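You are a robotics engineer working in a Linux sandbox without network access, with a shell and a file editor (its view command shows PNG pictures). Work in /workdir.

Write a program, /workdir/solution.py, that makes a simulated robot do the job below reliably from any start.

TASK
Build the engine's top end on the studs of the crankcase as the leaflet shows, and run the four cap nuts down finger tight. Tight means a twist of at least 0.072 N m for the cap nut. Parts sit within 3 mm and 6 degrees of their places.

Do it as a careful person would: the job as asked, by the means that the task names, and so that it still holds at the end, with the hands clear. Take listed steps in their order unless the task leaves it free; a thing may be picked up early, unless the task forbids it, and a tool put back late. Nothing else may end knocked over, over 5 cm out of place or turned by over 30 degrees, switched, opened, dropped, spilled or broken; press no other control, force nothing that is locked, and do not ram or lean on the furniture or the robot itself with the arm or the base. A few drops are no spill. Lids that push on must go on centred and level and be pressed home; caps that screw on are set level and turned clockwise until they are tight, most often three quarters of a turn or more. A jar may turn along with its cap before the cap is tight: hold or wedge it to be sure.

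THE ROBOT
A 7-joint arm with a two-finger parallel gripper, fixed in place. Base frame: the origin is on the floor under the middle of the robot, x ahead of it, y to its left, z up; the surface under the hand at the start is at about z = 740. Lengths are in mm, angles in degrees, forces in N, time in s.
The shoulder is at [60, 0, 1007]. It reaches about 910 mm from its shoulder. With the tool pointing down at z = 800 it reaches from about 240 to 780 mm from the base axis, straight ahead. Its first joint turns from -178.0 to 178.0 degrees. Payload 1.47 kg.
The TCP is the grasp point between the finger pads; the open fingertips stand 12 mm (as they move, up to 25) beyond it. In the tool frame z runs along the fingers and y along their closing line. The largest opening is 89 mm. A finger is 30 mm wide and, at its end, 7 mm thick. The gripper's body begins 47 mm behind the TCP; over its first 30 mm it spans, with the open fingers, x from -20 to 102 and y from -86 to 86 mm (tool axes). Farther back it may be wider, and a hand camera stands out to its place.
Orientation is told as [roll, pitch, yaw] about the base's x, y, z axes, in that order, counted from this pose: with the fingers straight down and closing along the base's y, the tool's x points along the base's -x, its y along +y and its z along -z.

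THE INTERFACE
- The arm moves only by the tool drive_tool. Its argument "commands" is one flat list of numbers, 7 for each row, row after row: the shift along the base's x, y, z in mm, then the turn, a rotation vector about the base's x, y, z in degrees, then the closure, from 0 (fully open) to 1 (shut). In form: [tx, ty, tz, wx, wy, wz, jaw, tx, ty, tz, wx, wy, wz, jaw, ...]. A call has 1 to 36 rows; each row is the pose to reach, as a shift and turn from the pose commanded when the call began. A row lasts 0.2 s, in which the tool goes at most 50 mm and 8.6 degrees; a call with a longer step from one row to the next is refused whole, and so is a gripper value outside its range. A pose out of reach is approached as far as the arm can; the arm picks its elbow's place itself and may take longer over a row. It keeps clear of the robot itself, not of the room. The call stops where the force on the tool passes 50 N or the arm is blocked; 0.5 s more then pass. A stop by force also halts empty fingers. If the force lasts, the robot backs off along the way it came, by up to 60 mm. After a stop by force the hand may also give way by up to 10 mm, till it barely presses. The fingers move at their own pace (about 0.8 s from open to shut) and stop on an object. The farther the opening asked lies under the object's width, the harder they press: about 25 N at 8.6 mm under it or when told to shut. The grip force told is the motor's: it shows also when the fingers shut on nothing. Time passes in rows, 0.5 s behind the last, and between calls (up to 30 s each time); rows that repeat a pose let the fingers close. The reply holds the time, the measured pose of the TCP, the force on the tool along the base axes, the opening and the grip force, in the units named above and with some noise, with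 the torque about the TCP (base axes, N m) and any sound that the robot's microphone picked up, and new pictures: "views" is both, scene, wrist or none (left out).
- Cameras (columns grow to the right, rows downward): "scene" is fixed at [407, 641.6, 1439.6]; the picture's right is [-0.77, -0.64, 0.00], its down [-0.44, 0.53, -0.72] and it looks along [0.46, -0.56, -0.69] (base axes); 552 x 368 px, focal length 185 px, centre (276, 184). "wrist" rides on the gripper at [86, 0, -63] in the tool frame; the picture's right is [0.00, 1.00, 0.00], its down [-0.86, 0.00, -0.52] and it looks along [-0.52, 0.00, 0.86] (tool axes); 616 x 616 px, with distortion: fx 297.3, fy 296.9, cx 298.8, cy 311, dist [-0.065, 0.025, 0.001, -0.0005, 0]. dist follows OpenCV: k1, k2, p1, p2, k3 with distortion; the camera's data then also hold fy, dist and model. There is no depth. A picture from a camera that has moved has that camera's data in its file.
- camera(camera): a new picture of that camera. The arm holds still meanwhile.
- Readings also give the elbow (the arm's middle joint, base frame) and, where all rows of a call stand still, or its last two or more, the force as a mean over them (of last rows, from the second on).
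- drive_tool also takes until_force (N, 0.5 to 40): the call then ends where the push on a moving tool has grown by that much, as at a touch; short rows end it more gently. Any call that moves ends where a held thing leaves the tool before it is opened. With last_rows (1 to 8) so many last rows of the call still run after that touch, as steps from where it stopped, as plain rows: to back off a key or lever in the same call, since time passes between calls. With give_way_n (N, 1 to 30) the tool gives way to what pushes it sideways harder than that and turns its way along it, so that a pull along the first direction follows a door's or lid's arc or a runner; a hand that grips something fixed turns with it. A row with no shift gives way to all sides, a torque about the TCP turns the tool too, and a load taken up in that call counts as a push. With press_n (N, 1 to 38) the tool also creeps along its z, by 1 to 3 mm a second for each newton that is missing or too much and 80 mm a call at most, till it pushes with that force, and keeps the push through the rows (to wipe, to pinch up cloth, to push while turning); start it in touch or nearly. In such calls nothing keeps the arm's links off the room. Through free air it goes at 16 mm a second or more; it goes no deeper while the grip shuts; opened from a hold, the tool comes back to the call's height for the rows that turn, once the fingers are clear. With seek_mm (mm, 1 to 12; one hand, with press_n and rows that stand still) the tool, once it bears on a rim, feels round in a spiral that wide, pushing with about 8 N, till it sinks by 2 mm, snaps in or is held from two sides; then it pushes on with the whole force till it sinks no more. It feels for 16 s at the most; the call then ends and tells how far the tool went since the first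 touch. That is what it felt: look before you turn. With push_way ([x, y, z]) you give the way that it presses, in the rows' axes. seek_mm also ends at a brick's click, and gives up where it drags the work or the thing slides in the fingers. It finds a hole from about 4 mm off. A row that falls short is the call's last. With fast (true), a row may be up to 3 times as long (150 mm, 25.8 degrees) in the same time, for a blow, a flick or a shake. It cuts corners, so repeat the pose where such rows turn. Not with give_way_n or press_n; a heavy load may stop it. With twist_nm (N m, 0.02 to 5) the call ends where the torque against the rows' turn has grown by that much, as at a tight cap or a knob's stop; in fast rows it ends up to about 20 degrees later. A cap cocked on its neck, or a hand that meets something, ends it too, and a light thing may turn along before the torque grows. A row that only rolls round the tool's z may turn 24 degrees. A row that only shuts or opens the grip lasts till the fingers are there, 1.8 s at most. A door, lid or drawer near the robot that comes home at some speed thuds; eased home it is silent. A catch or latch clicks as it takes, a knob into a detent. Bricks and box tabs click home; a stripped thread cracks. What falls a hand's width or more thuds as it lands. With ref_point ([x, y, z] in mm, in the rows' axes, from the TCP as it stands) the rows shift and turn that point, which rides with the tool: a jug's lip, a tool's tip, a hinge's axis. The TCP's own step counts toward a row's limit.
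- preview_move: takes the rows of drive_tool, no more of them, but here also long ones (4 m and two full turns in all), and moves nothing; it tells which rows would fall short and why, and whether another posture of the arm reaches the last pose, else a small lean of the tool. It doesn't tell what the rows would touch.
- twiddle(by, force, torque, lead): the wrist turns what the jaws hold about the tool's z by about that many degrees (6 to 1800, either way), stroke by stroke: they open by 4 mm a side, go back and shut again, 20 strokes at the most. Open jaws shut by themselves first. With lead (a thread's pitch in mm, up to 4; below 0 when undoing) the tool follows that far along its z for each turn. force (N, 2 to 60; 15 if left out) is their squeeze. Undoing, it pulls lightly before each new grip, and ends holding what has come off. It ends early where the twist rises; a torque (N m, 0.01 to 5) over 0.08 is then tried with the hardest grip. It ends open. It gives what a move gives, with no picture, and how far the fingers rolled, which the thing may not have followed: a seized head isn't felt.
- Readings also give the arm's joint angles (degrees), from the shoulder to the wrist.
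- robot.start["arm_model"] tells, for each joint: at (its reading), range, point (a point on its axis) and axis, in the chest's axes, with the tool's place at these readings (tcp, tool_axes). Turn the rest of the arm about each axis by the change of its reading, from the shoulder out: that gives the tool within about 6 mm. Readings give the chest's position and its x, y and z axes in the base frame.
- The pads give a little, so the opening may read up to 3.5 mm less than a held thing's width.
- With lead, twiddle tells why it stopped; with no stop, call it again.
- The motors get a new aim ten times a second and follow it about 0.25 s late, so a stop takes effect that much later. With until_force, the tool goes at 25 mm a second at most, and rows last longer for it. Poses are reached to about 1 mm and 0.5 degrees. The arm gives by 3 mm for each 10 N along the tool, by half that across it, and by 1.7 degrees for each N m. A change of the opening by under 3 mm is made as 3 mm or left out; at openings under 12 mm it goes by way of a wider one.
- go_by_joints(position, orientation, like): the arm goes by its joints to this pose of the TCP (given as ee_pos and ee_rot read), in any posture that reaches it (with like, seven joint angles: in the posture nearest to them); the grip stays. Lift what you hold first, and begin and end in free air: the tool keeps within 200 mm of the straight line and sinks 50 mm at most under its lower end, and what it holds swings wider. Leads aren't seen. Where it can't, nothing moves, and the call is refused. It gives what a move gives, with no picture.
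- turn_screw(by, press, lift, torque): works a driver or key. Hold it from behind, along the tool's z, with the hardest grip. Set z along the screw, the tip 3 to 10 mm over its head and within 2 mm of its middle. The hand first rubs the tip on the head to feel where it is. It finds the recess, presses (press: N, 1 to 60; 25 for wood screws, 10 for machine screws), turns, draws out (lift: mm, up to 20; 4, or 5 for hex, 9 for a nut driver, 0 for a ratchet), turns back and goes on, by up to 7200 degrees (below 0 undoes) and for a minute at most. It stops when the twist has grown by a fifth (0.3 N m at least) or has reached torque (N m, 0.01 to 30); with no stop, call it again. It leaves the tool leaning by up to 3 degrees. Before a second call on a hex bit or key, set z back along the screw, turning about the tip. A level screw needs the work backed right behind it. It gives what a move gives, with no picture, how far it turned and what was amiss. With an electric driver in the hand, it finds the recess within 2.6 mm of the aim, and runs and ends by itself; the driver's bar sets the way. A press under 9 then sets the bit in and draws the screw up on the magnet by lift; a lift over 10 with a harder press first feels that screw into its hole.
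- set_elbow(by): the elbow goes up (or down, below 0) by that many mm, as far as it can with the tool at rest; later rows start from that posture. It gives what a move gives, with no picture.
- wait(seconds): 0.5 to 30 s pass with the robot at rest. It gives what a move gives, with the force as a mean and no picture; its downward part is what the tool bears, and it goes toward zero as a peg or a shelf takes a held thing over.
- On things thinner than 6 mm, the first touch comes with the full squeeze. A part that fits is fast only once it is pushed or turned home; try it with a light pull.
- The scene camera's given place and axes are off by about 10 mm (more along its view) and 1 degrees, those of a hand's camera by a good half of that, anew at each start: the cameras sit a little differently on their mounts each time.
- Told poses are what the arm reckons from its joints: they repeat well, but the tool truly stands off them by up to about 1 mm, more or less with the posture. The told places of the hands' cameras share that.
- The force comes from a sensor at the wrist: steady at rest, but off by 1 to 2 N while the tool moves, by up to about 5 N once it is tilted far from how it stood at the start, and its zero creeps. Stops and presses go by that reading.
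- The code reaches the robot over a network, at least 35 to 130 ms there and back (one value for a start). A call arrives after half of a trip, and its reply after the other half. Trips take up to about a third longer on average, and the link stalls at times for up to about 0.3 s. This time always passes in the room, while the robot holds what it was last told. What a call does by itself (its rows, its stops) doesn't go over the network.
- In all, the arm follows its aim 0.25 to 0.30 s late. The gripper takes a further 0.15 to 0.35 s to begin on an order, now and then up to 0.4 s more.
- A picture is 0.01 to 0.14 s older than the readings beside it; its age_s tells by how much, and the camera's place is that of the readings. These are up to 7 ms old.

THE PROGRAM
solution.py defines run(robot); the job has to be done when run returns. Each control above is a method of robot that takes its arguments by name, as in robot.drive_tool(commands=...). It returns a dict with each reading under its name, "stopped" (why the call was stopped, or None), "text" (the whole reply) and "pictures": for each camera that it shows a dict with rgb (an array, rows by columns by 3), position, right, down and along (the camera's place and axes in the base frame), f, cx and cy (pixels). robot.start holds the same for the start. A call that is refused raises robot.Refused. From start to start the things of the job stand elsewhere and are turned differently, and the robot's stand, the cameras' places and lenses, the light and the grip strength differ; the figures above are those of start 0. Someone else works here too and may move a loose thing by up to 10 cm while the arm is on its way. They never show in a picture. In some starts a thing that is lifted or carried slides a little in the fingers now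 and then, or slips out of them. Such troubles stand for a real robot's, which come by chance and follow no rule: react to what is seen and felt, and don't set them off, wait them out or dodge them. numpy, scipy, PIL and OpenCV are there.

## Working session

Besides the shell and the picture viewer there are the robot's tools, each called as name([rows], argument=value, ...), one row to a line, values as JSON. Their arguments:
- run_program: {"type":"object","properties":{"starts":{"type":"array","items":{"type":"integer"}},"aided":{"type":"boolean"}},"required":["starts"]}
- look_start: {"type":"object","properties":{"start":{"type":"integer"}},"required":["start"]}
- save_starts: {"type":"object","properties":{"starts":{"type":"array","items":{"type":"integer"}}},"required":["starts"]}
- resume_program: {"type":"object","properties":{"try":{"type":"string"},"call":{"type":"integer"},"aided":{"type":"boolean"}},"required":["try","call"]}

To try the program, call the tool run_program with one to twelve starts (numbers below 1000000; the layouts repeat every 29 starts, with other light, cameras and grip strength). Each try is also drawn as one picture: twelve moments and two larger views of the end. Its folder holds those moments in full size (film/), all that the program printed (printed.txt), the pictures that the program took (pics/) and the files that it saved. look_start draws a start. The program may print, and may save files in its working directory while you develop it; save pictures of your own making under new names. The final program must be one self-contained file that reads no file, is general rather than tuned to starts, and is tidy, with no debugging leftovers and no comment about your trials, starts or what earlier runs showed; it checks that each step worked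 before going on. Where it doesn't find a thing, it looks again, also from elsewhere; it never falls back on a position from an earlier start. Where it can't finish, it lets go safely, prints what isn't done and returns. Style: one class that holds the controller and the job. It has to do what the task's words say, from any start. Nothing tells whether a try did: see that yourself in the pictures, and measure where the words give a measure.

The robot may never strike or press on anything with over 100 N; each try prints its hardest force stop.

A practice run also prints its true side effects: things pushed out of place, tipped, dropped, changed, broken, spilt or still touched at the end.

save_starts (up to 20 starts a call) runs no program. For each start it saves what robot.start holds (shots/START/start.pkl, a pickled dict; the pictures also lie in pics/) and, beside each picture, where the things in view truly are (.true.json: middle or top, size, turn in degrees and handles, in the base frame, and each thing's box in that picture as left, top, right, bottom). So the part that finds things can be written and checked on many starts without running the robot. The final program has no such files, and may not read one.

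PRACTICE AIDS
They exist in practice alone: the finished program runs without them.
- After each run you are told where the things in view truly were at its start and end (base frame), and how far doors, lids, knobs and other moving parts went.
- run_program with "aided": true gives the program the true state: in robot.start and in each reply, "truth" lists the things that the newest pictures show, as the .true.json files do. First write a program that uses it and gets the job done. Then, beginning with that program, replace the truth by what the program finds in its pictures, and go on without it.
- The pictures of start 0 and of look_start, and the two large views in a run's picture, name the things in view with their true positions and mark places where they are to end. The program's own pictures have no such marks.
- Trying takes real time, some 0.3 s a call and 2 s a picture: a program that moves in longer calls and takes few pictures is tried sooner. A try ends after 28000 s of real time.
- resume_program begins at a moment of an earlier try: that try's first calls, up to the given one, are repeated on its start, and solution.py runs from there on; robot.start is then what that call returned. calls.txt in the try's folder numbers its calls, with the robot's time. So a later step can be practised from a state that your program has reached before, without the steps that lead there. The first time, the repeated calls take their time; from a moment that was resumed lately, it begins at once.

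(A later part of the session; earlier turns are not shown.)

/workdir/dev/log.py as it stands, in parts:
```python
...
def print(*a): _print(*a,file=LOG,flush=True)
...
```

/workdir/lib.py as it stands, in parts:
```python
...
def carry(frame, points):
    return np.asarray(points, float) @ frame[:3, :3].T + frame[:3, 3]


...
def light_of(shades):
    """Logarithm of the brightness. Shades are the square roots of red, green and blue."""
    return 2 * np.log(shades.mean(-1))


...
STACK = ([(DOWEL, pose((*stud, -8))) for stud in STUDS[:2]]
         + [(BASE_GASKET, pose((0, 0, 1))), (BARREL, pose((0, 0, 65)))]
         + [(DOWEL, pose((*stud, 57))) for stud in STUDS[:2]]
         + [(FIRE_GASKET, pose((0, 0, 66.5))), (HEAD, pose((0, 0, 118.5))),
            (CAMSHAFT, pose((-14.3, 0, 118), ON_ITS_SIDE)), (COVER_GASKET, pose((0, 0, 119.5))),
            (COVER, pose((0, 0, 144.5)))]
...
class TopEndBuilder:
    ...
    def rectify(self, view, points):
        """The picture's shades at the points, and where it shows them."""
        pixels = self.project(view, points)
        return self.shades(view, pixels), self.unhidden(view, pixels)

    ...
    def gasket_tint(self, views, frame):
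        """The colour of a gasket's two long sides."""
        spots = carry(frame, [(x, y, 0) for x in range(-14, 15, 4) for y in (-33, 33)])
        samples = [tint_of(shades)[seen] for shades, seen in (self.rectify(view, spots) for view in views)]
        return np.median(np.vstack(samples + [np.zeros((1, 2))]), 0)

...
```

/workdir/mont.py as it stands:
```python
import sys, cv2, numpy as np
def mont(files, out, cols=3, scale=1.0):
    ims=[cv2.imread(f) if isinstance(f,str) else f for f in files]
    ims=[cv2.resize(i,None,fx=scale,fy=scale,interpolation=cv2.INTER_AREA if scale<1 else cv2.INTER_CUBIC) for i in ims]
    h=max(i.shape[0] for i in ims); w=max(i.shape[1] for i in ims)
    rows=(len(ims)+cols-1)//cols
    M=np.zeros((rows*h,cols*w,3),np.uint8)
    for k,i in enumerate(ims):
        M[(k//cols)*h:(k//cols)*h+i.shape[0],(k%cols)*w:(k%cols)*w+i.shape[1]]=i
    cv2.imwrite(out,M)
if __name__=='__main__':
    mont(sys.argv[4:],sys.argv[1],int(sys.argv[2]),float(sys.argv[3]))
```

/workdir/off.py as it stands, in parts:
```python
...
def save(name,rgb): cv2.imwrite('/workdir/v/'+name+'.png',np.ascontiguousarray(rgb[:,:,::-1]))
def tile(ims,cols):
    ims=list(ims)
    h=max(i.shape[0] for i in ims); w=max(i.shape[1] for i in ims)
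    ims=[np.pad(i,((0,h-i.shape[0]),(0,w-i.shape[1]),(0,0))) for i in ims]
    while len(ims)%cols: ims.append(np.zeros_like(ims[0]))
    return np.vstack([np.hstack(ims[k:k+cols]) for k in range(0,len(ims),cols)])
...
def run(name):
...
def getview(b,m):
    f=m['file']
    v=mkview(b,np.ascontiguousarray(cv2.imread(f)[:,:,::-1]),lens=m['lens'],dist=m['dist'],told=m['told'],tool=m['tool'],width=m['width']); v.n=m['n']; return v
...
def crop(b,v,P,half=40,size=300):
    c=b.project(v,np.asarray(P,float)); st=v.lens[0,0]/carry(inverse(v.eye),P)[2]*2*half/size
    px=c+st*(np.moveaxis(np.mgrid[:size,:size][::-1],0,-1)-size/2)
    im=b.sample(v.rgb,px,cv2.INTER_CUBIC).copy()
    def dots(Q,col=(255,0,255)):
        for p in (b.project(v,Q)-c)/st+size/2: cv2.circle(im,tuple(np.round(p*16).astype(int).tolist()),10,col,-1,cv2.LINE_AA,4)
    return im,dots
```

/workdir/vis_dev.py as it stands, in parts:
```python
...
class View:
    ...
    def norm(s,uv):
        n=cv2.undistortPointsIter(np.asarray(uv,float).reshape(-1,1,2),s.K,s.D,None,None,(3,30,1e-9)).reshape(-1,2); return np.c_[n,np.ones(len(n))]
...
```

```bash
cd /workdir; cat src/65_dragging.py src/40_edges.py src/30_camera.py; cat off.py; cat dev/log.py; cat /tmp/ed.py
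```

```text
    # ------------------------------------------------------------------ drawing a thing out of a tight place

    def touches(self, chart, thing):
        """Costs and poses of the shut hand with its fingertips on a thing's top; the cheapest first."""
        top = np.r_[self.middle(thing.part, thing.pose)[:2], carry(thing.pose, bulk(thing.part))[:, 2].max()]
        tops = carry(thing.pose, TOUCH_SPOTS[thing.part]) if thing.part in TOUCH_SPOTS else [top]
        options = []
        for side, lean, roll in itertools.product(range(0, 360, 15), (0, 10, -10, 20, -20, -30, -45), range(-24, 25, 8)):
            rotation = attitude(side, lean, roll)
            for top, spot in itertools.product(tops, itertools.product((-13, 0, 13), (-5, 0, 5))):
                lowest = rotation[2, :2] @ spot + np.abs(rotation[2, :2]) @ (13, 5) < 0.1
                if lowest or thing.part in (DOWEL, NUT) and np.hypot(lean, roll) < 25:
                    tool = pose(top, rotation) @ pose(-np.r_[spot, tip_reach(0)])
                    if self.leeway(chart, tool, 0, 0) > 1:
                        tight = CRAMPED[self.room(chart, tool, [0])]
                        options.append((np.hypot(lean, roll) / 8 + np.linalg.norm(spot) / 15 + tight, tool))
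        return sorted(options, key=first)

    def slides(self, thing):
        """The shifts that are open to a thing; first those that end in the open and within easy reach."""
        relief, middle = self.relief([thing]), self.middle(thing.part, thing.pose)
        cloud = carry(thing.pose, bulk(thing.part))
        foot, core = cloud[:, 2].min(), middle + 0.6 * (cloud - middle)
        room = cv2.distanceTransform(np.uint8(relief < foot + 18), cv2.DIST_L2, 5)
        options = []
        for way in range(0, 360, 10):
            for length in range(3, 41 if thing.part.profile is not None else 91, 3):
                shift = length * bearing(way)
                under = self.lookup(relief, core + shift)
                if under.max() > foot + 3.5 or not self.lookup(self.bench_top, core + 1.3 * shift).all():
                    break
                far = max(np.linalg.norm((middle + shift - self.shoulder)[:2]) - 650, 0)
                cost = far / 3 + length / 10 + 4 * (under.min() < foot - 4) - min(self.lookup(room, core + shift).min(), 40)
                options.append((cost, shift))
        return [shift for _, shift in sorted(options, key=first)]

    def dragging(self, thing):
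        """The hand's pose and the shift for a drag; if possible one after which the thing can be taken."""
        chart, plans = self.chart([thing]), []
        usable = (touch for touch in self.touches(chart, thing) if self.reachable(chart, touch[1], 0))
        touches = list(itertools.islice(usable, 60))
        for shift in self.slides(thing):
            if any(np.linalg.norm(shift - other) < 0.35 * np.linalg.norm(shift) for _, other in plans):
                continue
            for _, tool in sorted(touches, key=lambda touch: touch[0] + 8 * abs(touch[1][:3, 2] @ unit(shift))):
                if all(self.leeway(chart, shifted(tool, part * shift), 0, 0) > 0 for part in (0.33, 0.67, 1)) \
                        and self.reachable(chart, shifted(tool, shift), 0):
                    plans.append((tool, shift))
                    if self.choose(Record(part=thing.part, pose=shifted(thing.pose, shift), relaid=0), None, [thing]):
                        return plans[-1]
                    break
            if len(plans) > 5:
                break
        if not plans:
            self.doubtful.append(self.middle(thing.part, thing.pose))
            raise Mishap(f"the {thing.part.name} can't be got at")
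        return plans[0]

    def drag(self, thing):
        """Draws a thing along with the shut fingertips pressed lightly on its top."""
        if thing.part.tint or self.on_engine(thing):
            raise Mishap(f"the {thing.part.name} can't be got at")
        tool, shift = self.dragging(thing)
        self.set_width(0)
        self.lower_by_steps(self.approach(shifted(tool, 6 * UP)))
        if self.sink(tool[2, 3] - 3, 1.5, 2) or self.tool[2, 3] > tool[2, 3] + 4:
            raise Mishap(f"the fingertips do not find the top of the {thing.part.name}")
        count, start = int(np.linalg.norm(shift) / 3) + 1, self.tool
        self.rub(np.outer(np.r_[0, 0, 0:count + 1] / count, np.r_[shift, 0, 0, 0]), DRAG_PRESS.get(thing.part, 5))
        thing.pose = shifted(thing.pose, (self.tool[:3, 3] - start[:3, 3]) * (1, 1, 0))
        self.rise()
        self.locate(thing)

    def rub(self, rows, press, way=-UP, **options):
        """Runs through rows with the fingers pressed against something."""
        self.drive(rows, press_n=press, push_way=way.tolist(), **options)
        self.aim = self.tool

    def rolling(self, thing):
        """How to roll a thing that stands in a corner outward along the crankcase's end, or None.

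        The shut fingers start with their narrow side 3 mm off it, slanted to pass under the round end.
        """
        part, foot = thing.part, self.middle(thing.part, thing.pose) - thing.part.height / 2 * UP
        x, y, _ = carry(inverse(self.engine), foot)
        away, outward, radius = np.sign(x) * self.engine[:3, 0], np.sign(y) * self.engine[:3, 1], part.profile[0, 1]
        slack, length = max(x - CASE_BODY[1], CASE_BODY[0] - x) - radius, min(12, 2 * (CASE_BODY[2] + 1 - abs(y)))
        if lying(thing.pose) or slack > 16 or length < 3:
            return None
        chart, under = self.chart([thing]), self.close_chart([thing, self.drums])
        pinch, stroke = -(3 + slack) * away, length * outward
        for height, ahead, roll, end in itertools.product((3.5, 5.5, 7.5, 9), (0, 2), (36, 30, 24, 20, 16), (1, -1)):
            rotation = spin(roll * np.cross(UP, outward)) @ attitude(heading(end * away))
            corner = (-15 * end, 7 * np.sign(rotation[:, 1] @ outward), tip_reach(0))
            tool = pose(foot + (radius + 3) * away + ahead * outward + height * UP - rotation @ corner, rotation)
            stages = [shifted(tool, shift) for shift in (0, pinch, pinch + stroke)]
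            if all(self.case_gap(stage, 0) > 0.7 and self.reachable(under, stage, 0) for stage in stages) \
                    and self.reachable(chart, tool @ pose(-SLANT_IN * UP), 0):
                return tool, pinch, stroke
        return None

    def roll_out(self, thing, tool, pinch, stroke):
        self.set_width(0)
        self.lower_by_steps(self.approach(tool @ pose(-SLANT_IN * UP)))
        if self.close_in(tool) > 2.5:
            raise Mishap(f"something is in the fingers' way to the {thing.part.name}")
        self.glide(shifted(tool, pinch + 2 * unit(pinch)), 1.5, until_force=3)
        self.rub(np.outer(np.r_[0, 0:9] / 8, np.r_[stroke, 0, 0, 0]), 4, unit(pinch))
        self.glide(shifted(self.aim, -3 * unit(pinch)), 2)
        thing.pose = shifted(thing.pose, pinch - 3 * unit(pinch) + stroke / 2)
        self.rise()

    def pressing(self, thing, seat):
        """The best pose of the hand with a corner of each fingertip on the long sides of a gasket on its seat."""
        chart, options = self.chart([thing]), []
        for side, lean, x in itertools.product((0, 180), range(-55, 56, 5), range(-16, 17, 4)):
            tool = self.pinch(carry(seat, (x, 0, 0.5)), seat[:3, :3] @ attitude(side, lean), (15 * np.sign(lean), 0),
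                              PRESSING_WIDTH, PRESSING_WIDTH, 0).tool
            if all(self.leeway(chart, shifted(tool, along * seat[:3, 0]), PRESSING_WIDTH, 0) > 0 for along in (-3, 0, 3)):
                options.append((abs(x) / 8 + abs(lean) / 15 + 2 * sum(gap(tool, old)[0] < 5 for old in self.failed), tool))
        for _, tool in sorted(options, key=first):
            if self.reachable(chart, tool, PRESSING_WIDTH):
                return tool
        raise Mishap(f"the {thing.part.name} can't be got at")

    def rub_in(self, thing, seat):
        """Works a gasket that has stuck down over the dowels, with the fingertips going round in small circles."""
        tool = self.pressing(thing, seat)
        self.failed.append(tool)
        self.set_width(PRESSING_WIDTH)
        above = shifted(tool, (carry(thing.pose, bulk(thing.part))[:, 2].max() - seat[2, 3] + 5) * UP)
        self.lower_by_steps(self.approach(above))
        for radius in (1.2, 1.8, 2.2):
            self.sink(tool[2, 3] - 1.5, 1.5, 3)
            if self.tool[2, 3] < tool[2, 3] + 0.7:
                break
            self.rub(circling(radius), 4, ref_point=((seat[:3, 3] - tool[:3, 3]) * (1, 1, 0)).tolist())
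        self.rise()

    def shake_down(self, thing, seat):
        """Works a casting that has stuck down the studs, held by its top and going round in small circles."""
        chart = self.chart([thing])
        grasps = [grasp for grasp in self.casting_grasps(thing) if grasp.exact and self.fit_in(chart, thing, grasp, False)]
        for grasp in sorted(grasps, key=lambda grasp: grasp.cost):
            if all(self.reachable(chart, shifted(grasp.tool, -drop * UP), grasp.opening) for drop in (0, 6)):
                break
        else:
            raise Mishap(f"the {thing.part.name} can't be got at")
        self.grip(thing, grasp)
        start = self.aim
        for radius in (1.5, 2.5):
            if self.sink(max(start[2, 3] - 5, start[2, 3] + seat[2, 3] - thing.pose[2, 3]), 1, 6):
                break
            self.drive(circling(radius) - (0, 0, 2, 0, 0, 0), ref_point=((seat[:3, 3] - start[:3, 3]) * (1, 1, 0)).tolist())
            self.aim = shifted(self.aim, -2 * UP)
        self.let_go(seat)

    def coax(self, thing, seat):
        """Brings down a flat part that has stuck on the studs; False if it is better lifted off and put on anew."""
        off = thing.pose[:3, 3] - seat[:3, 3]
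        thing.relaid += 1
        if np.hypot(*off[:2]) > 5 or off[2] > self.entry_height(thing.part, seat) - 5 or thing.relaid % 3 == 0:
            if self.choose(thing, seat):
                return False
        (self.rub_in if thing.part.tint else self.shake_down)(thing, seat)
        return True

    # ------------------------------------------------------------------ fitting outlines to pictures

    def nearest_edges(self, view, points, tangents, reach):
        """For each outline point: the edge's pixel across the outline, its normal and its weight."""
        pixels = self.project(view, points)
        along = unit(self.project(view, points + 0.5 * tangents) - pixels)
        normals = along[:, ::-1] * (1, -1)
        offsets = np.arange(-reach - 1, reach + 1.1, 0.5)
        probes = pixels[:, None] + offsets[:, None] * normals[:, None]
        profile = sum(self.shades(view, probes + side * along[:, None]) for side in (-1, 0, 1)) / 3
        slope = np.linalg.norm(profile[:, 2:] - profile[:, :-2], axis=-1)
        before, here, after = slope[:, :-2], slope[:, 1:-1], slope[:, 2:]
        peaks = np.where((here >= before) & (here > after), here, 0)
        best = np.argmax(peaks * np.exp(-(offsets[2:-2] / reach) ** 2), 1)
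        before, here, after, peak = (a[np.arange(len(best)), best] for a in (before, here, after, peaks))
        found = offsets[2:-2][best] + 0.25 * (after - before) / np.maximum(2 * here - before - after, 1e-6) * (peak > 0)
        visible = self.unhidden(view, probes[:, [0, -1]]).all(1)
        weights = visible * peak ** 2 / (peak ** 2 + 0.15 ** 2)
        return pixels + found[:, None] * normals, normals, weights, visible

    def fit(self, views, outline, slack, reaches):
        """Adjusts values, from zero, until outline(values, view) lies on the pictures' edges.

        `slack` tells how far each value may be off. Returns the values and the
        share of the visible outline that lies on an edge.
        """
        slack = np.array(slack, float)
        values, share = np.zeros(len(slack)), 0.0
        for reach in reaches:
            rows, misses, weights, shown = [], [], [], 0
            for view in views:
                points, tangents = outline(values, view)
                targets, normals, weight, visible = self.nearest_edges(view, points, tangents, reach)
                pixels = self.project(view, points)
                rows.append(np.stack([np.sum((self.project(view, outline(values + step, view)[0]) - pixels) * normals, 1)
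                                      for step in 0.01 * np.diag(slack)], 1) / 0.01)
                misses.append(np.sum((targets - pixels) * normals, 1))
                weights.append(weight)
                shown += visible.sum()
            rows, misses, weights = np.vstack(rows), np.concatenate(misses), np.concatenate(weights)
            change = np.zeros(len(values))
            for scale in np.array([1, 0.6, 0.4, 0.25, 0.25, 0.25]) * reach:
                trust = weights / (1 + ((misses - rows @ change) / scale) ** 2) ** 2
                normal = rows.T @ (rows * trust[:, None]) + np.eye(len(values))
                change = np.linalg.solve(normal, rows.T @ (trust * misses) - values / slack)
            values = values + change * slack
            share = np.sum(weights * (np.abs(misses - rows @ change) < 1)) / max(shown, 20)
        return values, share

    @staticmethod
    def lines_of(part, eye):
        """Points and tangents of the lines that a part shows to an eye, all in the part's frame."""
        if part.profile is None:
            return part.lines
        lines = [part.lines]
        for (z0, r0), (z1, r1) in zip(part.profile, part.profile[1:]):
            if z1 > z0:
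                count = int((z1 - z0) / 1.2) + 1
                parts = (np.arange(count) + 0.5) / count
                z, radius, slope = z0 + parts * (z1 - z0), r0 + parts * (r1 - r0), (r1 - r0) / (z1 - z0)
                cosine = (radius + slope * (eye[2] - z)) / np.hypot(eye[0], eye[1])
                z, radius, cosine = (a[np.abs(cosine) < 1] for a in (z, radius, cosine))
                for side in (-1, 1):
                    angle = np.arctan2(eye[1], eye[0]) + side * np.arccos(cosine)
                    points = np.c_[radius * np.cos(angle), radius * np.sin(angle), z]
                    normals = np.c_[np.cos(angle), np.sin(angle), np.full(len(z), -slope)]
                    lines.append(np.c_[points, unit(np.cross(normals, eye - points))])
        lines = np.vstack(lines)
        probes = lines[:, None, :3] + np.arange(1.0, 30, 1.5)[:, None] * unit(eye - lines[:, :3])[:, None]
        inside = np.hypot(probes[..., 0], probes[..., 1]) + 0.1 < np.interp(probes[..., 2], *part.profile.T, 0, 0)
        return lines[~inside.any(1)]

    def fit_part(self, views, part, guess, slack, reaches=(8, 5, 3, 2, 2), axes=None):
        """The part's pose near a guess, and the share of its outline that the pictures bear out.

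        `slack` holds three shifts and three turns along `axes`, the base's if none are given.
        """
        axes = np.eye(3) if axes is None else axes[:3, :3]
        lines = {id(view): self.lines_of(part, carry(inverse(guess), view.eye[:3, 3])) for view in views}
< truncated lines 248-353 >
...AndCompute(view.grey, mask)
            features.append((self.sight_lines(view, [spot.pt for spot in spots]), marks))
        pairs, lines = [], []
        for i, j in itertools.combinations(range(len(views)), 2):
            for best, second in matcher.knnMatch(features[i][1], features[j][1], k=2):
                if best.distance < 0.7 * second.distance:
                    pairs.append((i, j))
                    lines.append((features[i][0][best.queryIdx], features[j][0][best.trainIdx]))
        pairs, lines = np.array(pairs), unit(lines)
        told, mount = np.array([view.told for view in views]), self.mount

        def misses(change, chosen):
            eyes = (told @ mount @ pose(change[:3], spin(change[3:])))[pairs[chosen]]
            rays = np.einsum("nkij,nkj->nki", eyes[..., :3, :3], lines[chosen])
            base = eyes[:, 1, :3, 3] - eyes[:, 0, :3, 3]
            normals = np.cross(base[:, None], rays)
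            return 300 * np.sum(rays[:, 0] * normals[:, 1], -1) / np.sqrt(np.sum(normals ** 2, (1, 2)) + 1e-6)

        change = np.zeros(6)
        for gate, scale in ((30, 4), (6, 1), (2, 0.4)):
            chosen = np.abs(misses(change, slice(None))) < gate
            change = least_squares(misses, change, args=(chosen,), loss="cauchy", f_scale=scale).x
        self.mount = mount @ pose(change[:3], spin(change[3:]))
        for view in views:
            self.develop(view)
        return np.sum(np.abs(misses(change, slice(None))) < 1)

    def camera_pose(self, eye, side, tilt):
        """The tool pose that puts the camera at `eye`, looking away from `side`, `tilt` off the vertical."""
        rotation = attitude(side, tilt - CAMERA_PITCH)
        return pose(eye - rotation @ self.told_axes @ self.mount[:3, 3], rotation)
import pickle,glob,sys,time,importlib
from lib import *
import lib
def _setarea(s,k,v):
    object.__setattr__(s,k,v)
    if k=='area' and v is not None: object.__setattr__(s,'to_cells',shifted(inverse(v),(*AREA,740.)))
TopEndBuilder.__setattr__=_setarea
def mkview(b,rgb,**k):
    v=b.develop(b.expose(rgb,**k)); v.rgb=rgb; return v
np.set_printoptions(precision=2,suppress=True,linewidth=200)
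from mont import mont
def load(n):
    f=sorted(glob.glob('/workdir/runs/*_start%d/survey.pk'%n))[-1]
    D=pickle.load(open(f,'rb'))
    class R: start=D['start']; Refused=RuntimeError
    b=TopEndBuilder(R); b.mount=D['mount']; b.told_axes=D['told_axes']; b.V=D['V']; b.TR=D['TR']; b.E=D['E']; b.m0=D['m0']
    b.V=[mkview(b,v.rgb,lens=v.lens,dist=v.dist,told=v.told,tool=v.tool,width=v.width) for v in b.V]
    b.balance_colours(b.V[4:])
    return b
def have(): return sorted({int(f.split('start')[1].split('/')[0]) for f in glob.glob('/workdir/runs/*/survey.pk')})
def save(name,rgb): cv2.imwrite('/workdir/v/'+name+'.png',np.ascontiguousarray(rgb[:,:,::-1]))
def tile(ims,cols):
    ims=list(ims)
    h=max(i.shape[0] for i in ims); w=max(i.shape[1] for i in ims)
    ims=[np.pad(i,((0,h-i.shape[0]),(0,w-i.shape[1]),(0,0))) for i in ims]
    while len(ims)%cols: ims.append(np.zeros_like(ims[0]))
    return np.vstack([np.hstack(ims[k:k+cols]) for k in range(0,len(ims),cols)])
def oldview(b,f):
    D=pickle.load(open(f,'rb')); p=D['pic']
    told=Rotation.from_matrix(np.array([p['right'],p['down'],p['along']]).T).as_matrix()
    tool=pose(D['ee_pos'],Rotation.from_euler('xyz',D['ee_rot'],degrees=True).as_matrix()@TOOL_DOWN)
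    lens=np.array([[p['f'],0,p['cx']],[0,p['fy'],p['cy']],[0,0,1]])
    return b.develop(Record(rgb=np.ascontiguousarray(p['rgb']),lens=lens,dist=np.array(p['dist'],float),told=pose(tool[:3,3],told),tool=tool,width=D['width']))
def rect(b,v,F,hx,hy,step=.2,grid=10):
    P=b.lattice(F,hx,hy,step); im=b.sample(v.rgb,b.project(v,P),cv2.INTER_CUBIC).copy()
    if grid:
        for x in np.arange(-(hx//grid)*grid,hx,grid):
            for y in np.arange(-(hy//grid)*grid,hy,grid): cv2.circle(im,(int(round((x+hx)/step)),int(round((y+hy)/step))),2 if x or y else 4,(0,255,255),-1)
    return im[::-1]
def draw(b,v,P,im=None,col=(255,0,255),sc=1):
    im=cv2.resize(v.rgb,None,fx=sc,fy=sc,interpolation=cv2.INTER_CUBIC) if im is None else im
    for p in b.project(v,P):
        cv2.circle(im,tuple(np.round(((p+.5)*sc-.5)*16).astype(int).tolist()),12,col,-1,cv2.LINE_AA,4)
    return im
NAMES={'base gasket':(BASE_GASKET,12.4),'fire ring gasket':(FIRE_GASKET,12.4),'cover gasket':(COVER_GASKET,12.4),'new cylinder barrel':(BARREL,7.9),'new cylinder head':(HEAD,7.9),'finned cam cover':(COVER,12.4)}
def truepose(t):
    return flat(*t['centre'][:2],t['foot_top_z'][1],t['yaw'])@pose((NAMES[t['name']][1],0,0))
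class Plot:
    def __init__(s,x0,x1,y0,y1,w=500,h=400,g=.2):
        s.r=(x0,x1,y0,y1); s.im=np.full((h,w,3),255,np.uint8); s.w,s.h=w,h
        for x in np.arange(np.ceil(x0/g)*g,x1,g): a=s.p(x,y0); cv2.line(s.im,(a[0],0),(a[0],h),(220,)*3); cv2.putText(s.im,'%.1f'%x,(a[0],h-3),0,.35,(0,0,0))
        for y in np.arange(np.ceil(y0/g)*g,y1,g): a=s.p(x0,y); cv2.line(s.im,(0,a[1]),(w,a[1]),(220,)*3); cv2.putText(s.im,'%.1f'%y,(0,a[1]),0,.35,(0,0,0))
    def p(s,x,y): x0,x1,y0,y1=s.r; return int((x-x0)/(x1-x0)*s.w),int((y1-y)/(y1-y0)*s.h)
    def dots(s,X,Y,c):
        for x,y in zip(X,Y): cv2.circle(s.im,s.p(x,y),1,c,-1)
PARTS={'base gasket':BASE_GASKET,'fire ring gasket':FIRE_GASKET,'cover gasket':COVER_GASKET,'new cylinder barrel':BARREL,'new cylinder head':HEAD,'finned cam cover':COVER,'hollow dowel':DOWEL,'cap nut':NUT,'new camshaft':CAMSHAFT,'dowel block':BLOCK,'gasket rest':RACK}
def truecentre(b,t):
    if t.part.profile is not None: return b.middle(t.part,t.pose)
    off={BARREL.name:7.9,HEAD.name:7.9,BLOCK.name:0,RACK.name:0}.get(t.part.name,12.4)
    return carry(t.pose,(-off,0,-t.part.height/2))
def compare(b,t,TR):
    c=truecentre(b,t); T=[q for q in TR if PARTS.get(q['name']) is t.part]
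    if not T: return None,None
    q=min(T,key=lambda q:np.linalg.norm(q['centre']-c)); return c-q['centre'],q
BY={p.name:p for p in list(PARTS.values())+[CRANKCASE,DRUMS]}
def run(name):
    d=sorted(glob.glob('/workdir/runs/%s'%name))[-1]
    D=pickle.load(open(d+'/meta.pk','rb'))
    class R: start=D['start']; Refused=RuntimeError
    b=TopEndBuilder(R); b.mount,b.told_axes,b.area,b.engine=D['mount'],D['told_axes'],D['area'],D['engine']; b.M=D['meta']; b.dir=d
    for m,f in zip(b.M,sorted(glob.glob(d+'/pics/*_wrist.png'),key=lambda f:int(f.split('/')[-1].split('_')[0]))[1:]): m['file']=f
    b.ground,b.bench_top=pickle.load(open(d+'/ground.pk','rb'))
    b.balance_colours([getview(b,m) for m in b.M[:12]])
    return b
def getview(b,m):
    f=m['file']
    v=mkview(b,np.ascontiguousarray(cv2.imread(f)[:,:,::-1]),lens=m['lens'],dist=m['dist'],told=m['told'],tool=m['tool'],width=m['width']); v.n=m['n']; return v
def state(b,m):
    b.things=[Record(part=BY[k],pose=p,relaid=0) for k,p,_ in m['things']]; b.built=[t for t,(_,_,x) in zip(b.things,m['things']) if x]
    b.built=[t for t in b.built if t.part is not CRANKCASE]
    if not any(t.part is DRUMS for t in b.things): b.things.append(Record(part=DRUMS,pose=b.engine))
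    b.drums=[t for t in b.things if t.part is DRUMS][0]
    b.tool=b.aim=m['tool']; b.joints=m['joints']; b.width=m['width']
def crop(b,v,P,half=40,size=300):
    c=b.project(v,np.asarray(P,float)); st=v.lens[0,0]/carry(inverse(v.eye),P)[2]*2*half/size
    px=c+st*(np.moveaxis(np.mgrid[:size,:size][::-1],0,-1)-size/2)
    im=b.sample(v.rgb,px,cv2.INTER_CUBIC).copy()
    def dots(Q,col=(255,0,255)):
        for p in (b.project(v,Q)-c)/st+size/2: cv2.circle(im,tuple(np.round(p*16).astype(int).tolist()),10,col,-1,cv2.LINE_AA,4)
    return im,dots


import pickle, time, traceback, json, os, sys
T0=time.time()
LOG=open("log.txt","w")
_print=print
np.set_printoptions(precision=1,suppress=True,linewidth=200)
def print(*a): _print(*a,file=LOG,flush=True)
class Spy:
    def __init__(s,robot): s.r=robot; s.start=robot.start; s.Refused=robot.Refused; s.n=0; s.calls=open('moves.txt','w')
    def __getattr__(s,name):
        f=getattr(s.r,name)
        def g(**k):
            s.n+=1; r=f(**k); o={a:b for a,b in k.items() if a!='commands'}
            _print(s.n,name,len(k.get('commands',[]))//7,o,'t',r.get('t'),r.get('ee_pos'),r.get('ee_rot'),'F',r.get('mean force',r.get('wrist_force')),'w',r.get('gripper_width'),r.get('gripper_force'),'q',r.get('joint angles'),file=s.calls,flush=True)
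            snd=[(a,b) for a,b in r.items() if 'sound' in a and b]
            if r.get('stopped') or snd or 'seek_mm' in k or name=='twiddle':
                extra={a:b for a,b in r.items() if a not in ('t','ee_pos','ee_rot','wrist_force','ft_torque','gripper_width','gripper_force','joint angles','elbow','text','pictures','truth','stopped','mean force') and not a.startswith('chest')}
                print('      #%d %s z%.1f F%s w%.1f'%(s.n,name[:5],r['ee_pos'][2],r['wrist_force'],r['gripper_width']),str(r.get('stopped'))[:150],extra or '')
                _print(r['text'],file=s.calls,flush=True)
            return r
        return g
TRUE={BASE_GASKET:('base gasket',12.4),FIRE_GASKET:('fire ring gasket',12.4),COVER_GASKET:('cover gasket',12.4),BARREL:('new cylinder barrel',7.9),HEAD:('new cylinder head',7.9),COVER:('finned cam cover',12.4),DOWEL:('hollow dowel',0),NUT:('cap nut',0),CAMSHAFT:('new camshaft',0),BLOCK:('dowel block',0),RACK:('gasket rest',0)}
class Dev(TopEndBuilder):
    tag=''
    def __init__(s,robot):
        s.meta=[]; s.truth=[]
        super().__init__(Spy(robot))
    def say(s,*a): print('%4.0f'%s.reply['t'],*a)
    def snap(s):
        v=super().snap(); s.truth=s.reply.get('truth') or []; v.n=s.robot.n
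        s.meta.append(dict(n=s.robot.n,tag=s.tag,told=v.told,tool=v.tool,width=v.width,lens=v.lens,dist=v.dist,truth=s.truth,joints=s.joints,
             held=s.held and (s.held.thing.part.name,s.held.grip),things=[(t.part.name,t.pose,t in s.built) for t in s.things],info=getattr(s,'info',None)))
        s.dump(); return v
    def dump(s):
        pickle.dump(dict(meta=s.meta,mount=s.mount,told_axes=s.told_axes,area=s.area,engine=s.engine,start={k:v for k,v in s.robot.start.items() if k!='pictures'}),open('meta.pk','wb'))
    def err(s,part,F):
        if part not in TRUE: return ''
        name,off=TRUE[part]; c=s.middle(part,F) if part.profile is not None else carry(F,(-off,0,-part.height/2))
        T=[t for t in s.truth if t['name']==name]
        if not T: return ''
        t=min(T,key=lambda t:np.linalg.norm(c-t['centre']))
        return 'true-est %s tilt %s/%.0f'%(s.engine[:3,:3].T@(t['centre']-c),t.get('tilt'),angle_between(F[:3,2],UP))+(' yaw %.1f'%wrap(t['yaw']-heading(F[:3,0] if part.profile is None else F[:3,2])) if part not in(DOWEL,NUT) else '')
    def where(s,t): return '%s %s r%.0f'%(t.part.name,np.round(carry(inverse(s.area),t.pose[:3,3])).astype(int).tolist(),np.linalg.norm((t.pose[:3,3]-s.shoulder)[:2]))
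    def survey(s):
        s.tag='survey'; super().survey(); s.say('engine',s.engine[:3,3],round(heading(s.engine[:3,0]),2)); return True
    def calibrate(s,V):
        n=super().calibrate(V); s.say('cal',n); return n
    def take_stock(s,V):
        super().take_stock(V); s.say('stock',' '.join('%s%.2f'%(t.part.name[0]+t.part.name[-1],t.score) for t in s.things if t not in s.built and hasattr(t,'score')))
        pickle.dump((s.ground,s.bench_top),open('ground.pk','wb'))
    def scan(s):
        s.tag='scan'; return super().scan()
    def locate(s,t):
        s.tag='locate'; s.info=(t.part.name,t.pose); old=t.pose; super().locate(t); s.say('  locate',s.where(t),'moved %.1f'%gap(old,t.pose)[0],s.err(t.part,t.pose))
    def take(s,t,g):
        s.tag='confirm'; s.info=(t.part.name,t.pose)
        s.say('  take',t.part.name,'lean %.0f roll %.0f open %.0f cost %.1f'%(-np.degrees(np.arcsin(g.tool[2,0])),np.degrees(np.arcsin(g.tool[2,1])),g.opening,g.cost),'seat' if g.seats else 'PARK','TUCKED' if abs(g.start[2,3]-g.tool[2,3]-25)>.01 else '')
        super().take(t,g); s.say('  held w%.1f'%s.width)
    def weigh(s,V,p,g,r):
        t=super().weigh(V,p,g,r)
        if s.tag=='confirm': s.say('  confirm %.2f'%t.score,s.middle(p,t.pose)-s.middle(p,g),s.err(p,g))
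        return t
    def find_fitted(s,V,p,seat):
        sc,F=super().find_fitted(V,p,seat); s.say('  fitted %.2f'%sc,s.engine[:3,:3].T@(s.middle(p,F)-s.middle(p,seat)),'tilt %.1f'%angle_between(F[:3,2],seat[:3,2])); return sc,F
    def dragging(s,t):
        T,d=super().dragging(t); s.say('  DRAG',s.where(t),d,T[2,:2]); return T,d
    def shut_in(s,t):
        r=super().shut_in(t)
        if r: s.say('shut in',s.where(t))
        return r
    def swing(s,g,q):
        r=super().swing(g,q)
        if not r: s.say('  swing refused')
        return r
    def inspect(s):
        s.tag='inspect'; g=s.held.grip; p=s.held.thing.part
        if p.profile is not None and s.width<40: s.snap()
        super().inspect(); h=s.held.grip
        s.say('  inspect',h[:3,3]-g[:3,3],turn_of(h@inverse(g)),s.err(p,s.tool@h))
    def lower(s,e,h):
        super().lower(e,h); s.say('  lowered to %+.1f'%(s.tool[2,3]-h),s.force)
    def put_down(s):
        t=s.held.thing; super().put_down(); s.say('  parked',s.where(t))
    def examine(s,p,seat):
        s.tag='sits'; s.info=(p.name,seat); r=super().examine(p,seat); s.say('  examined',None if r is None else s.sits(Record(part=p,pose=r),seat),s.err(p,seat)); return r
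    def rub(s,rows,press,*a,**k):
        p=carry(inverse(s.engine),s.tool[:3,3]); super().rub(rows,press,*a,**k); s.say('  rubbed',p,'->',carry(inverse(s.engine),s.tool[:3,3]),s.force)
    def roll_out(s,t,T,pinch,stroke):
        s.say('  ROLL',carry(inverse(s.engine),t.pose[:3,3]),carry(inverse(s.engine),T[:3,3]),np.linalg.norm(stroke).round(1)); super().roll_out(t,T,pinch,stroke)
    def shake_down(s,t,seat):
        s.say('  SHAKE'); super().shake_down(t,seat)
    def pressing(s,t,seat):
        T=super().pressing(t,seat); s.say('  pressing z %.1f lean %.0f'%(T[2,3],-np.degrees(np.arcsin(T[2,0])))); return T
    def run_down(s,h):
        super().run_down(h); s.say('  tight at %+.1f'%(s.tool[2,3]-h))
    def recheck_nuts(s):
        s.say('== recheck #%d'%s.robot.n); super().recheck_nuts()
    def install(s,p,seat):
        s.say('==',p.name,'#%d'%s.robot.n,'real %.0f'%(time.time()-T0)); super().install(p,seat)
def run(robot):
    t0=time.time(); cv2.setNumThreads(1)
    try: Dev(robot).work()
    except Exception: print(traceback.format_exc())
    print('real',round(time.time()-t0),'cpu',round(time.process_time()),'MB',__import__('resource').getrusage(0).ru_maxrss//1024)
import re
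def sub(f,a,b,n=1):
    s=open('/workdir/src/'+f).read()
    assert s.count(a)>=1,(f,a)
    assert n==0 or s.count(a)==n,(f,a,s.count(a))
    open('/workdir/src/'+f,'w').write(s.replace(a,b))
def between(f,a,b,new):
    s=open('/workdir/src/'+f).read(); i=s.index(a); j=s.index(b,i) if b else len(s)
    open('/workdir/src/'+f,'w').write(s[:i]+new+s[j:])
```

```bash
cd /workdir; ls runs | tail -40 | tr '\n' ' '; nproc; cat > /tmp/g1.py <<'E'
import sys; sys.path.insert(0,'/workdir')
from off import *
import os
for name in sys.argv[1:]:
    try: b=run(name)
    except Exception as e: print(name,e); continue
    out={}
    for m in b.M:
        if m['tag']!='sits' or 'file' not in m: continue
        nb=sum(x for k,_,x in m['things'] if k!='crankcase')
        k={1:(2,'bare'),2:(2,'with'),5:(6,'bare'),6:(6,'with'),8:(9,'bare'),9:(9,'with')}.get(nb)
        if not k: continue
        part,seat=STACK[k[0]]; seat=b.engine@seat
        out.setdefault(k,[]).append(getview(b,m))
    s=name[-10:]
    for k,V in sorted(out.items()):
        part,seat=STACK[k[0]]; seat=b.engine@seat; V=V[-2:]
        spots=carry(seat,[(x,y,0) for x in range(-14,15,4) for y in (-33,33)])
        L=np.median([light_of(b.rectify(v,spots)[0]) for v in V])
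        t=b.gasket_tint(V,seat)
        s+=' | %d%s %.2f L%.2f'%(k[0],k[1][0],np.linalg.norm(t-part.tint),L)
    print(s)
E
ls -d runs/04[012]* | xargs -n1 basename | xargs -P4 -n4 python3 /tmp/g1.py
```

```text
033_start14 033_start17 033_start18 033_start2 033_start4 033_start5 033_start8 034_start1 035_start1 035_start12 035_start18 036_start12 036_start18 037_start31 037_start36 037_start41 037_start47 041_start59 041_start64 041_start65 041_start67 041_start69 041_start70 041_start71 041_start73 041_start74 041_start76 041_start77 042_start102 042_start105 042_start106 042_start87 042_start88 042_start89 042_start90 042_start91 042_start92 042_start95 042_start98 043_start0 2
41_start74 | 2b 0.49 L4.94 | 2w 0.32 L4.10 | 6b 0.03 L5.29 | 6w 0.03 L4.01 | 9b 0.95 L5.34 | 9w 0.02 L4.61
41_start76 | 2b 0.49 L4.89 | 2w 0.04 L4.53
41_start77 | 2b 0.50 L4.92 | 2w 0.03 L4.64
2_start102 | 2b 0.50 L5.03 | 2w 0.33 L4.07 | 6b 0.04 L5.17 | 6w 0.01 L4.06 | 9b 0.96 L5.33 | 9w 0.07 L4.62
41_start69 | 2b 0.49 L4.82
41_start70 | 2b 0.48 L4.77 | 2w 0.31 L4.17 | 6b 0.02 L4.72 | 6w 0.02 L3.98 | 9b 0.93 L4.77 | 9w 0.07 L4.44
41_start71 | 2b 0.50 L5.02 | 2w 0.38 L4.25 | 6b 0.05 L5.21 | 6w 0.02 L4.17 | 9b 0.91 L5.32 | 9w 0.03 L4.74
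41_start73 | 2b 0.50 L4.92 | 2w 0.02 L4.53 | 6b 0.06 L5.21
2_start105 | 2b 0.50 L4.94 | 2w 0.29 L4.12 | 6b 0.04 L5.04 | 6w 0.01 L4.09 | 9b 0.94 L5.27 | 9w 0.02 L4.65
2_start106 | 2b 0.48 L4.78 | 2w 0.03 L4.49
42_start87 | 2b 0.51 L4.88 | 2w 0.03 L4.65 | 6b 0.05 L4.98 | 6w 0.01 L4.15 | 9b 0.90 L5.21 | 9w 0.05 L4.70
42_start88 | 2b 0.50 L4.98 | 2w 0.01 L4.51 | 6b 0.04 L4.98 | 6w 0.00 L4.06 | 9b 0.91 L5.26 | 9w 0.01 L4.56
41_start59 | 2b 0.49 L4.87 | 2w 0.03 L4.47 | 6b 0.06 L5.08 | 6w 0.00 L4.08 | 9b 0.90 L5.17 | 9w 0.07 L4.61
41_start64 | 2b 0.48 L4.83 | 2w 0.03 L4.62 | 6b 0.01 L5.26 | 6w 0.00 L4.03 | 9b 0.91 L5.02 | 9w 0.03 L4.63
41_start65 | 2b 0.47 L5.03 | 2w 0.32 L4.07 | 6b 0.04 L5.27 | 6w 0.02 L4.00 | 9b 0.92 L5.34 | 9w 0.02 L4.59
41_start67 | 2b 0.49 L4.41 | 2w 0.32 L4.14 | 6b 0.04 L5.12 | 6w 0.01 L4.15 | 9b 0.90 L5.29 | 9w 0.04 L4.61
42_start95 | 2b 0.49 L4.74 | 2w 0.03 L4.50 | 6b 0.04 L5.07 | 6w 0.02 L3.98 | 9b 0.92 L5.25 | 9w 0.02 L4.57
42_start98 | 2b 0.49 L4.87 | 2w 0.35 L4.29 | 6b 0.04 L4.90 | 6w 0.02 L4.19 | 9b 0.97 L5.09 | 9w 0.03 L4.55
42_start89 | 2b 0.49 L5.21 | 2w 0.09 L5.00 | 6b 0.06 L5.33 | 6w 0.05 L4.38 | 9b 1.02 L5.49 | 9w 0.07 L4.94
42_start90 | 2b 0.51 L4.80 | 2w 0.48 L4.83
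42_start91 | 2b 0.48 L4.38 | 2w 0.03 L4.55 | 6b 0.06 L5.07 | 6w 0.01 L4.10 | 9b 0.91 L5.26 | 9w 0.06 L4.65
42_start92 | 2b 0.51 L4.85 | 2w 0.37 L4.19 | 6b 0.04 L5.10 | 6w 0.01 L4.05 | 9b 0.92 L5.26 | 9w 0.07 L4.65
```

```bash
cd /workdir; sed -n 1,92p src/30_camera.py; sed -n 78,90p src/40_edges.py
```

```text
    # ------------------------------------------------------------------ the hand camera

    def snap(self):
        """A picture from the hand, at rest."""
        picture = self.pause(views="wrist")["pictures"]["wrist"]
        told = np.array([picture["right"], picture["down"], picture["along"]]).T
        told = Rotation.from_matrix(told).as_matrix()
        if self.mount is None:
            self.mount = pose(told.T @ (picture["position"] - self.tool[:3, 3]))
            self.told_axes = self.tool[:3, :3].T @ told
        lens = np.array([[picture["f"], 0, picture["cx"]], [0, picture["fy"], picture["cy"]], [0, 0, 1]])
        return self.develop(self.expose(picture["rgb"], lens=lens, dist=np.array(picture["dist"], float),
                                        told=pose(self.tool[:3, 3], told), tool=self.tool.copy(), width=self.width))

    @staticmethod
    def expose(rgb, **values):
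        shades = cv2.GaussianBlur(np.sqrt(np.float32(rgb) + 4), (0, 0), 0.7)
        return Record(grey=cv2.cvtColor(np.ascontiguousarray(rgb), cv2.COLOR_RGB2GRAY),
                      shades=np.uint16(SHADE_STEPS * shades), **values)

    def develop(self, view):
        """Sets the camera's true pose, and the mask of what the hand doesn't hide."""
        view.eye = view.told @ self.mount
        view.clear = np.ones_like(view.grey)
        weights = np.linspace(0, 1, 6)[:, None, None, None]
        for piece in hand_pieces(view.width)[:9]:
            points = (weights * piece[:, None] + (1 - weights) * piece[None]).reshape(-1, 3)
            local = carry(inverse(view.eye) @ view.tool, points)
            ahead = np.hypot(local[:, 0], local[:, 1]) < 2.2 * local[:, 2]
            if ahead.sum() > 2:
                pixels = self.project(view, carry(view.tool, points[ahead]))
                cv2.fillConvexPoly(view.clear, cv2.convexHull(np.round(pixels).astype(np.int32)), 0)
        view.clear[[0, -1]] = view.clear[:, [0, -1]] = 0
        view.clear = cv2.erode(view.clear, np.ones((5, 5), np.uint8))
        return view

    @staticmethod
    def project(view, points):
        local = carry(inverse(view.eye), points)
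        depth = np.maximum(local[..., 2], 0.3 * np.hypot(local[..., 0], local[..., 1]) + 1e-6)
        x, y = local[..., 0] / depth, local[..., 1] / depth
        k1, k2, p1, p2, k3 = view.dist
        r = x * x + y * y
        gain = 1 + r * (k1 + r * (k2 + r * k3))
        u = x * gain + 2 * p1 * x * y + p2 * (r + 2 * x * x)
        v = y * gain + 2 * p2 * x * y + p1 * (r + 2 * y * y)
        return np.stack([u * view.lens[0, 0] + view.lens[0, 2], v * view.lens[1, 1] + view.lens[1, 2]], -1)

    @staticmethod
    def sight_lines(view, pixels):
        """Directions in the camera's frame, with a depth of one."""
        pixels = np.asarray(pixels, float).reshape(-1, 1, 2)
        plane = cv2.undistortPointsIter(pixels, view.lens, view.dist, None, None, (3, 20, 1e-8))[:, 0]
        return np.c_[plane, np.ones(len(plane))]

    @staticmethod
    def sample(image, pixels, mode=cv2.INTER_LINEAR):
        flat_pixels = np.asarray(pixels, np.float32).reshape(-1, 2)
        count = len(flat_pixels)
        padded = np.resize(flat_pixels, (count // 512 + 1, 512, 2))
        values = cv2.remap(image, padded, None, mode, borderMode=cv2.BORDER_REPLICATE)
        return values.reshape(-1, *image.shape[2:])[:count].reshape(*np.shape(pixels)[:-1], *image.shape[2:])

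    @staticmethod
    def lattice(frame, half_x, half_y, step):
        """Points of a level grid round a frame's origin: rows along y, columns along x."""
        x, y = np.meshgrid(np.arange(-half_x, half_x + step / 2, step), np.arange(-half_y, half_y + step / 2, step))
        return carry(frame, np.stack([x, y, np.zeros_like(x)], -1))

    def shades(self, view, pixels):
        return self.sample(view.shades, pixels) * (self.balance / SHADE_STEPS)

    def balance_colours(self, views):
        """Takes out the cast of the light and the camera, going by the green of the bench."""
        shades = np.vstack([view.shades[::6, ::6].reshape(-1, 3) for view in views]) / SHADE_STEPS
        red, yellow = tint_of(shades).T
        green = shades[(np.abs(yellow - red - 0.38) < 0.16) & (red < 0.15)]
        if len(green) > 300:
            self.balance = BENCH_SHADE / np.median(green, 0)

    def unhidden(self, view, pixels):
        return self.sample(view.clear, pixels, cv2.INTER_NEAREST) > 0

    def rectify(self, view, points):
        """The picture's shades at the points, and where it shows them."""
        pixels = self.project(view, points)
        return self.shades(view, pixels), self.unhidden(view, pixels)

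    def calibrate(self, views):
        """Finds how the camera truly sits on the hand from features that the pictures share."""
        sift, matcher = cv2.SIFT_create(1500, contrastThreshold=0.015, enable_precise_upscale=True), cv2.BFMatcher()
        """
        axes = np.eye(3) if axes is None else axes[:3, :3]
        lines = {id(view): self.lines_of(part, carry(inverse(guess), view.eye[:3, 3])) for view in views}

        def placed(values):
            return pose(guess[:3, 3] + axes @ values[:3], spin(axes @ values[3:]) @ guess[:3, :3])

        def outline(values, view):
            frame, own = placed(values), lines[id(view)]
            return carry(frame, own[:, :3]), own[:, 3:] @ frame[:3, :3].T

        values, share = self.fit(views, outline, slack, reaches)
        return placed(values), share
```

```bash
cd /workdir; cat > /tmp/g2.py <<'E'
import sys; sys.path.insert(0,'/workdir')
from off import *
ims=[]
for name in sys.argv[1:]:
    b=run(name); part,seat=STACK[2]; seat=b.engine@seat
    M=[m for m in b.M if m['tag']=='sits' and m['info'][0]=='base gasket' and 'file' in m]
    print(name,[m['n'] for m in M],[ (m['n'],m['info'][0]) for m in b.M if m['tag']=='sits' and sum(x for k,_,x in m['things'])==2])
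    for m in M[-2:]:
        v=getview(b,m); im,d=crop(b,v,seat[:3,3],60,300); d(carry(seat,[(x,y,0) for x in range(-14,15,4) for y in (-33,33)])); ims.append(im)
        print(b.gasket_tint([v],seat))
save('g2',tile(ims,4))
E
python3 /tmp/g2.py 042_start102 042_start105 042_start88 042_start92
```

```text
042_start102 [275, 279] [(275, 'base gasket'), (279, 'base gasket')]
[-0.03  0.17]
[-0.09  0.19]
042_start105 [309, 313] [(309, 'base gasket'), (313, 'base gasket')]
[-0.03  0.19]
[-0.33  0.33]
042_start88 [264, 268] [(264, 'base gasket'), (268, 'base gasket')]
[-0.36  0.3 ]
[-0.34  0.3 ]
042_start92 [353, 357] [(353, 'base gasket'), (357, 'base gasket')]
[-0.    0.16]
[-0.01  0.21]
```

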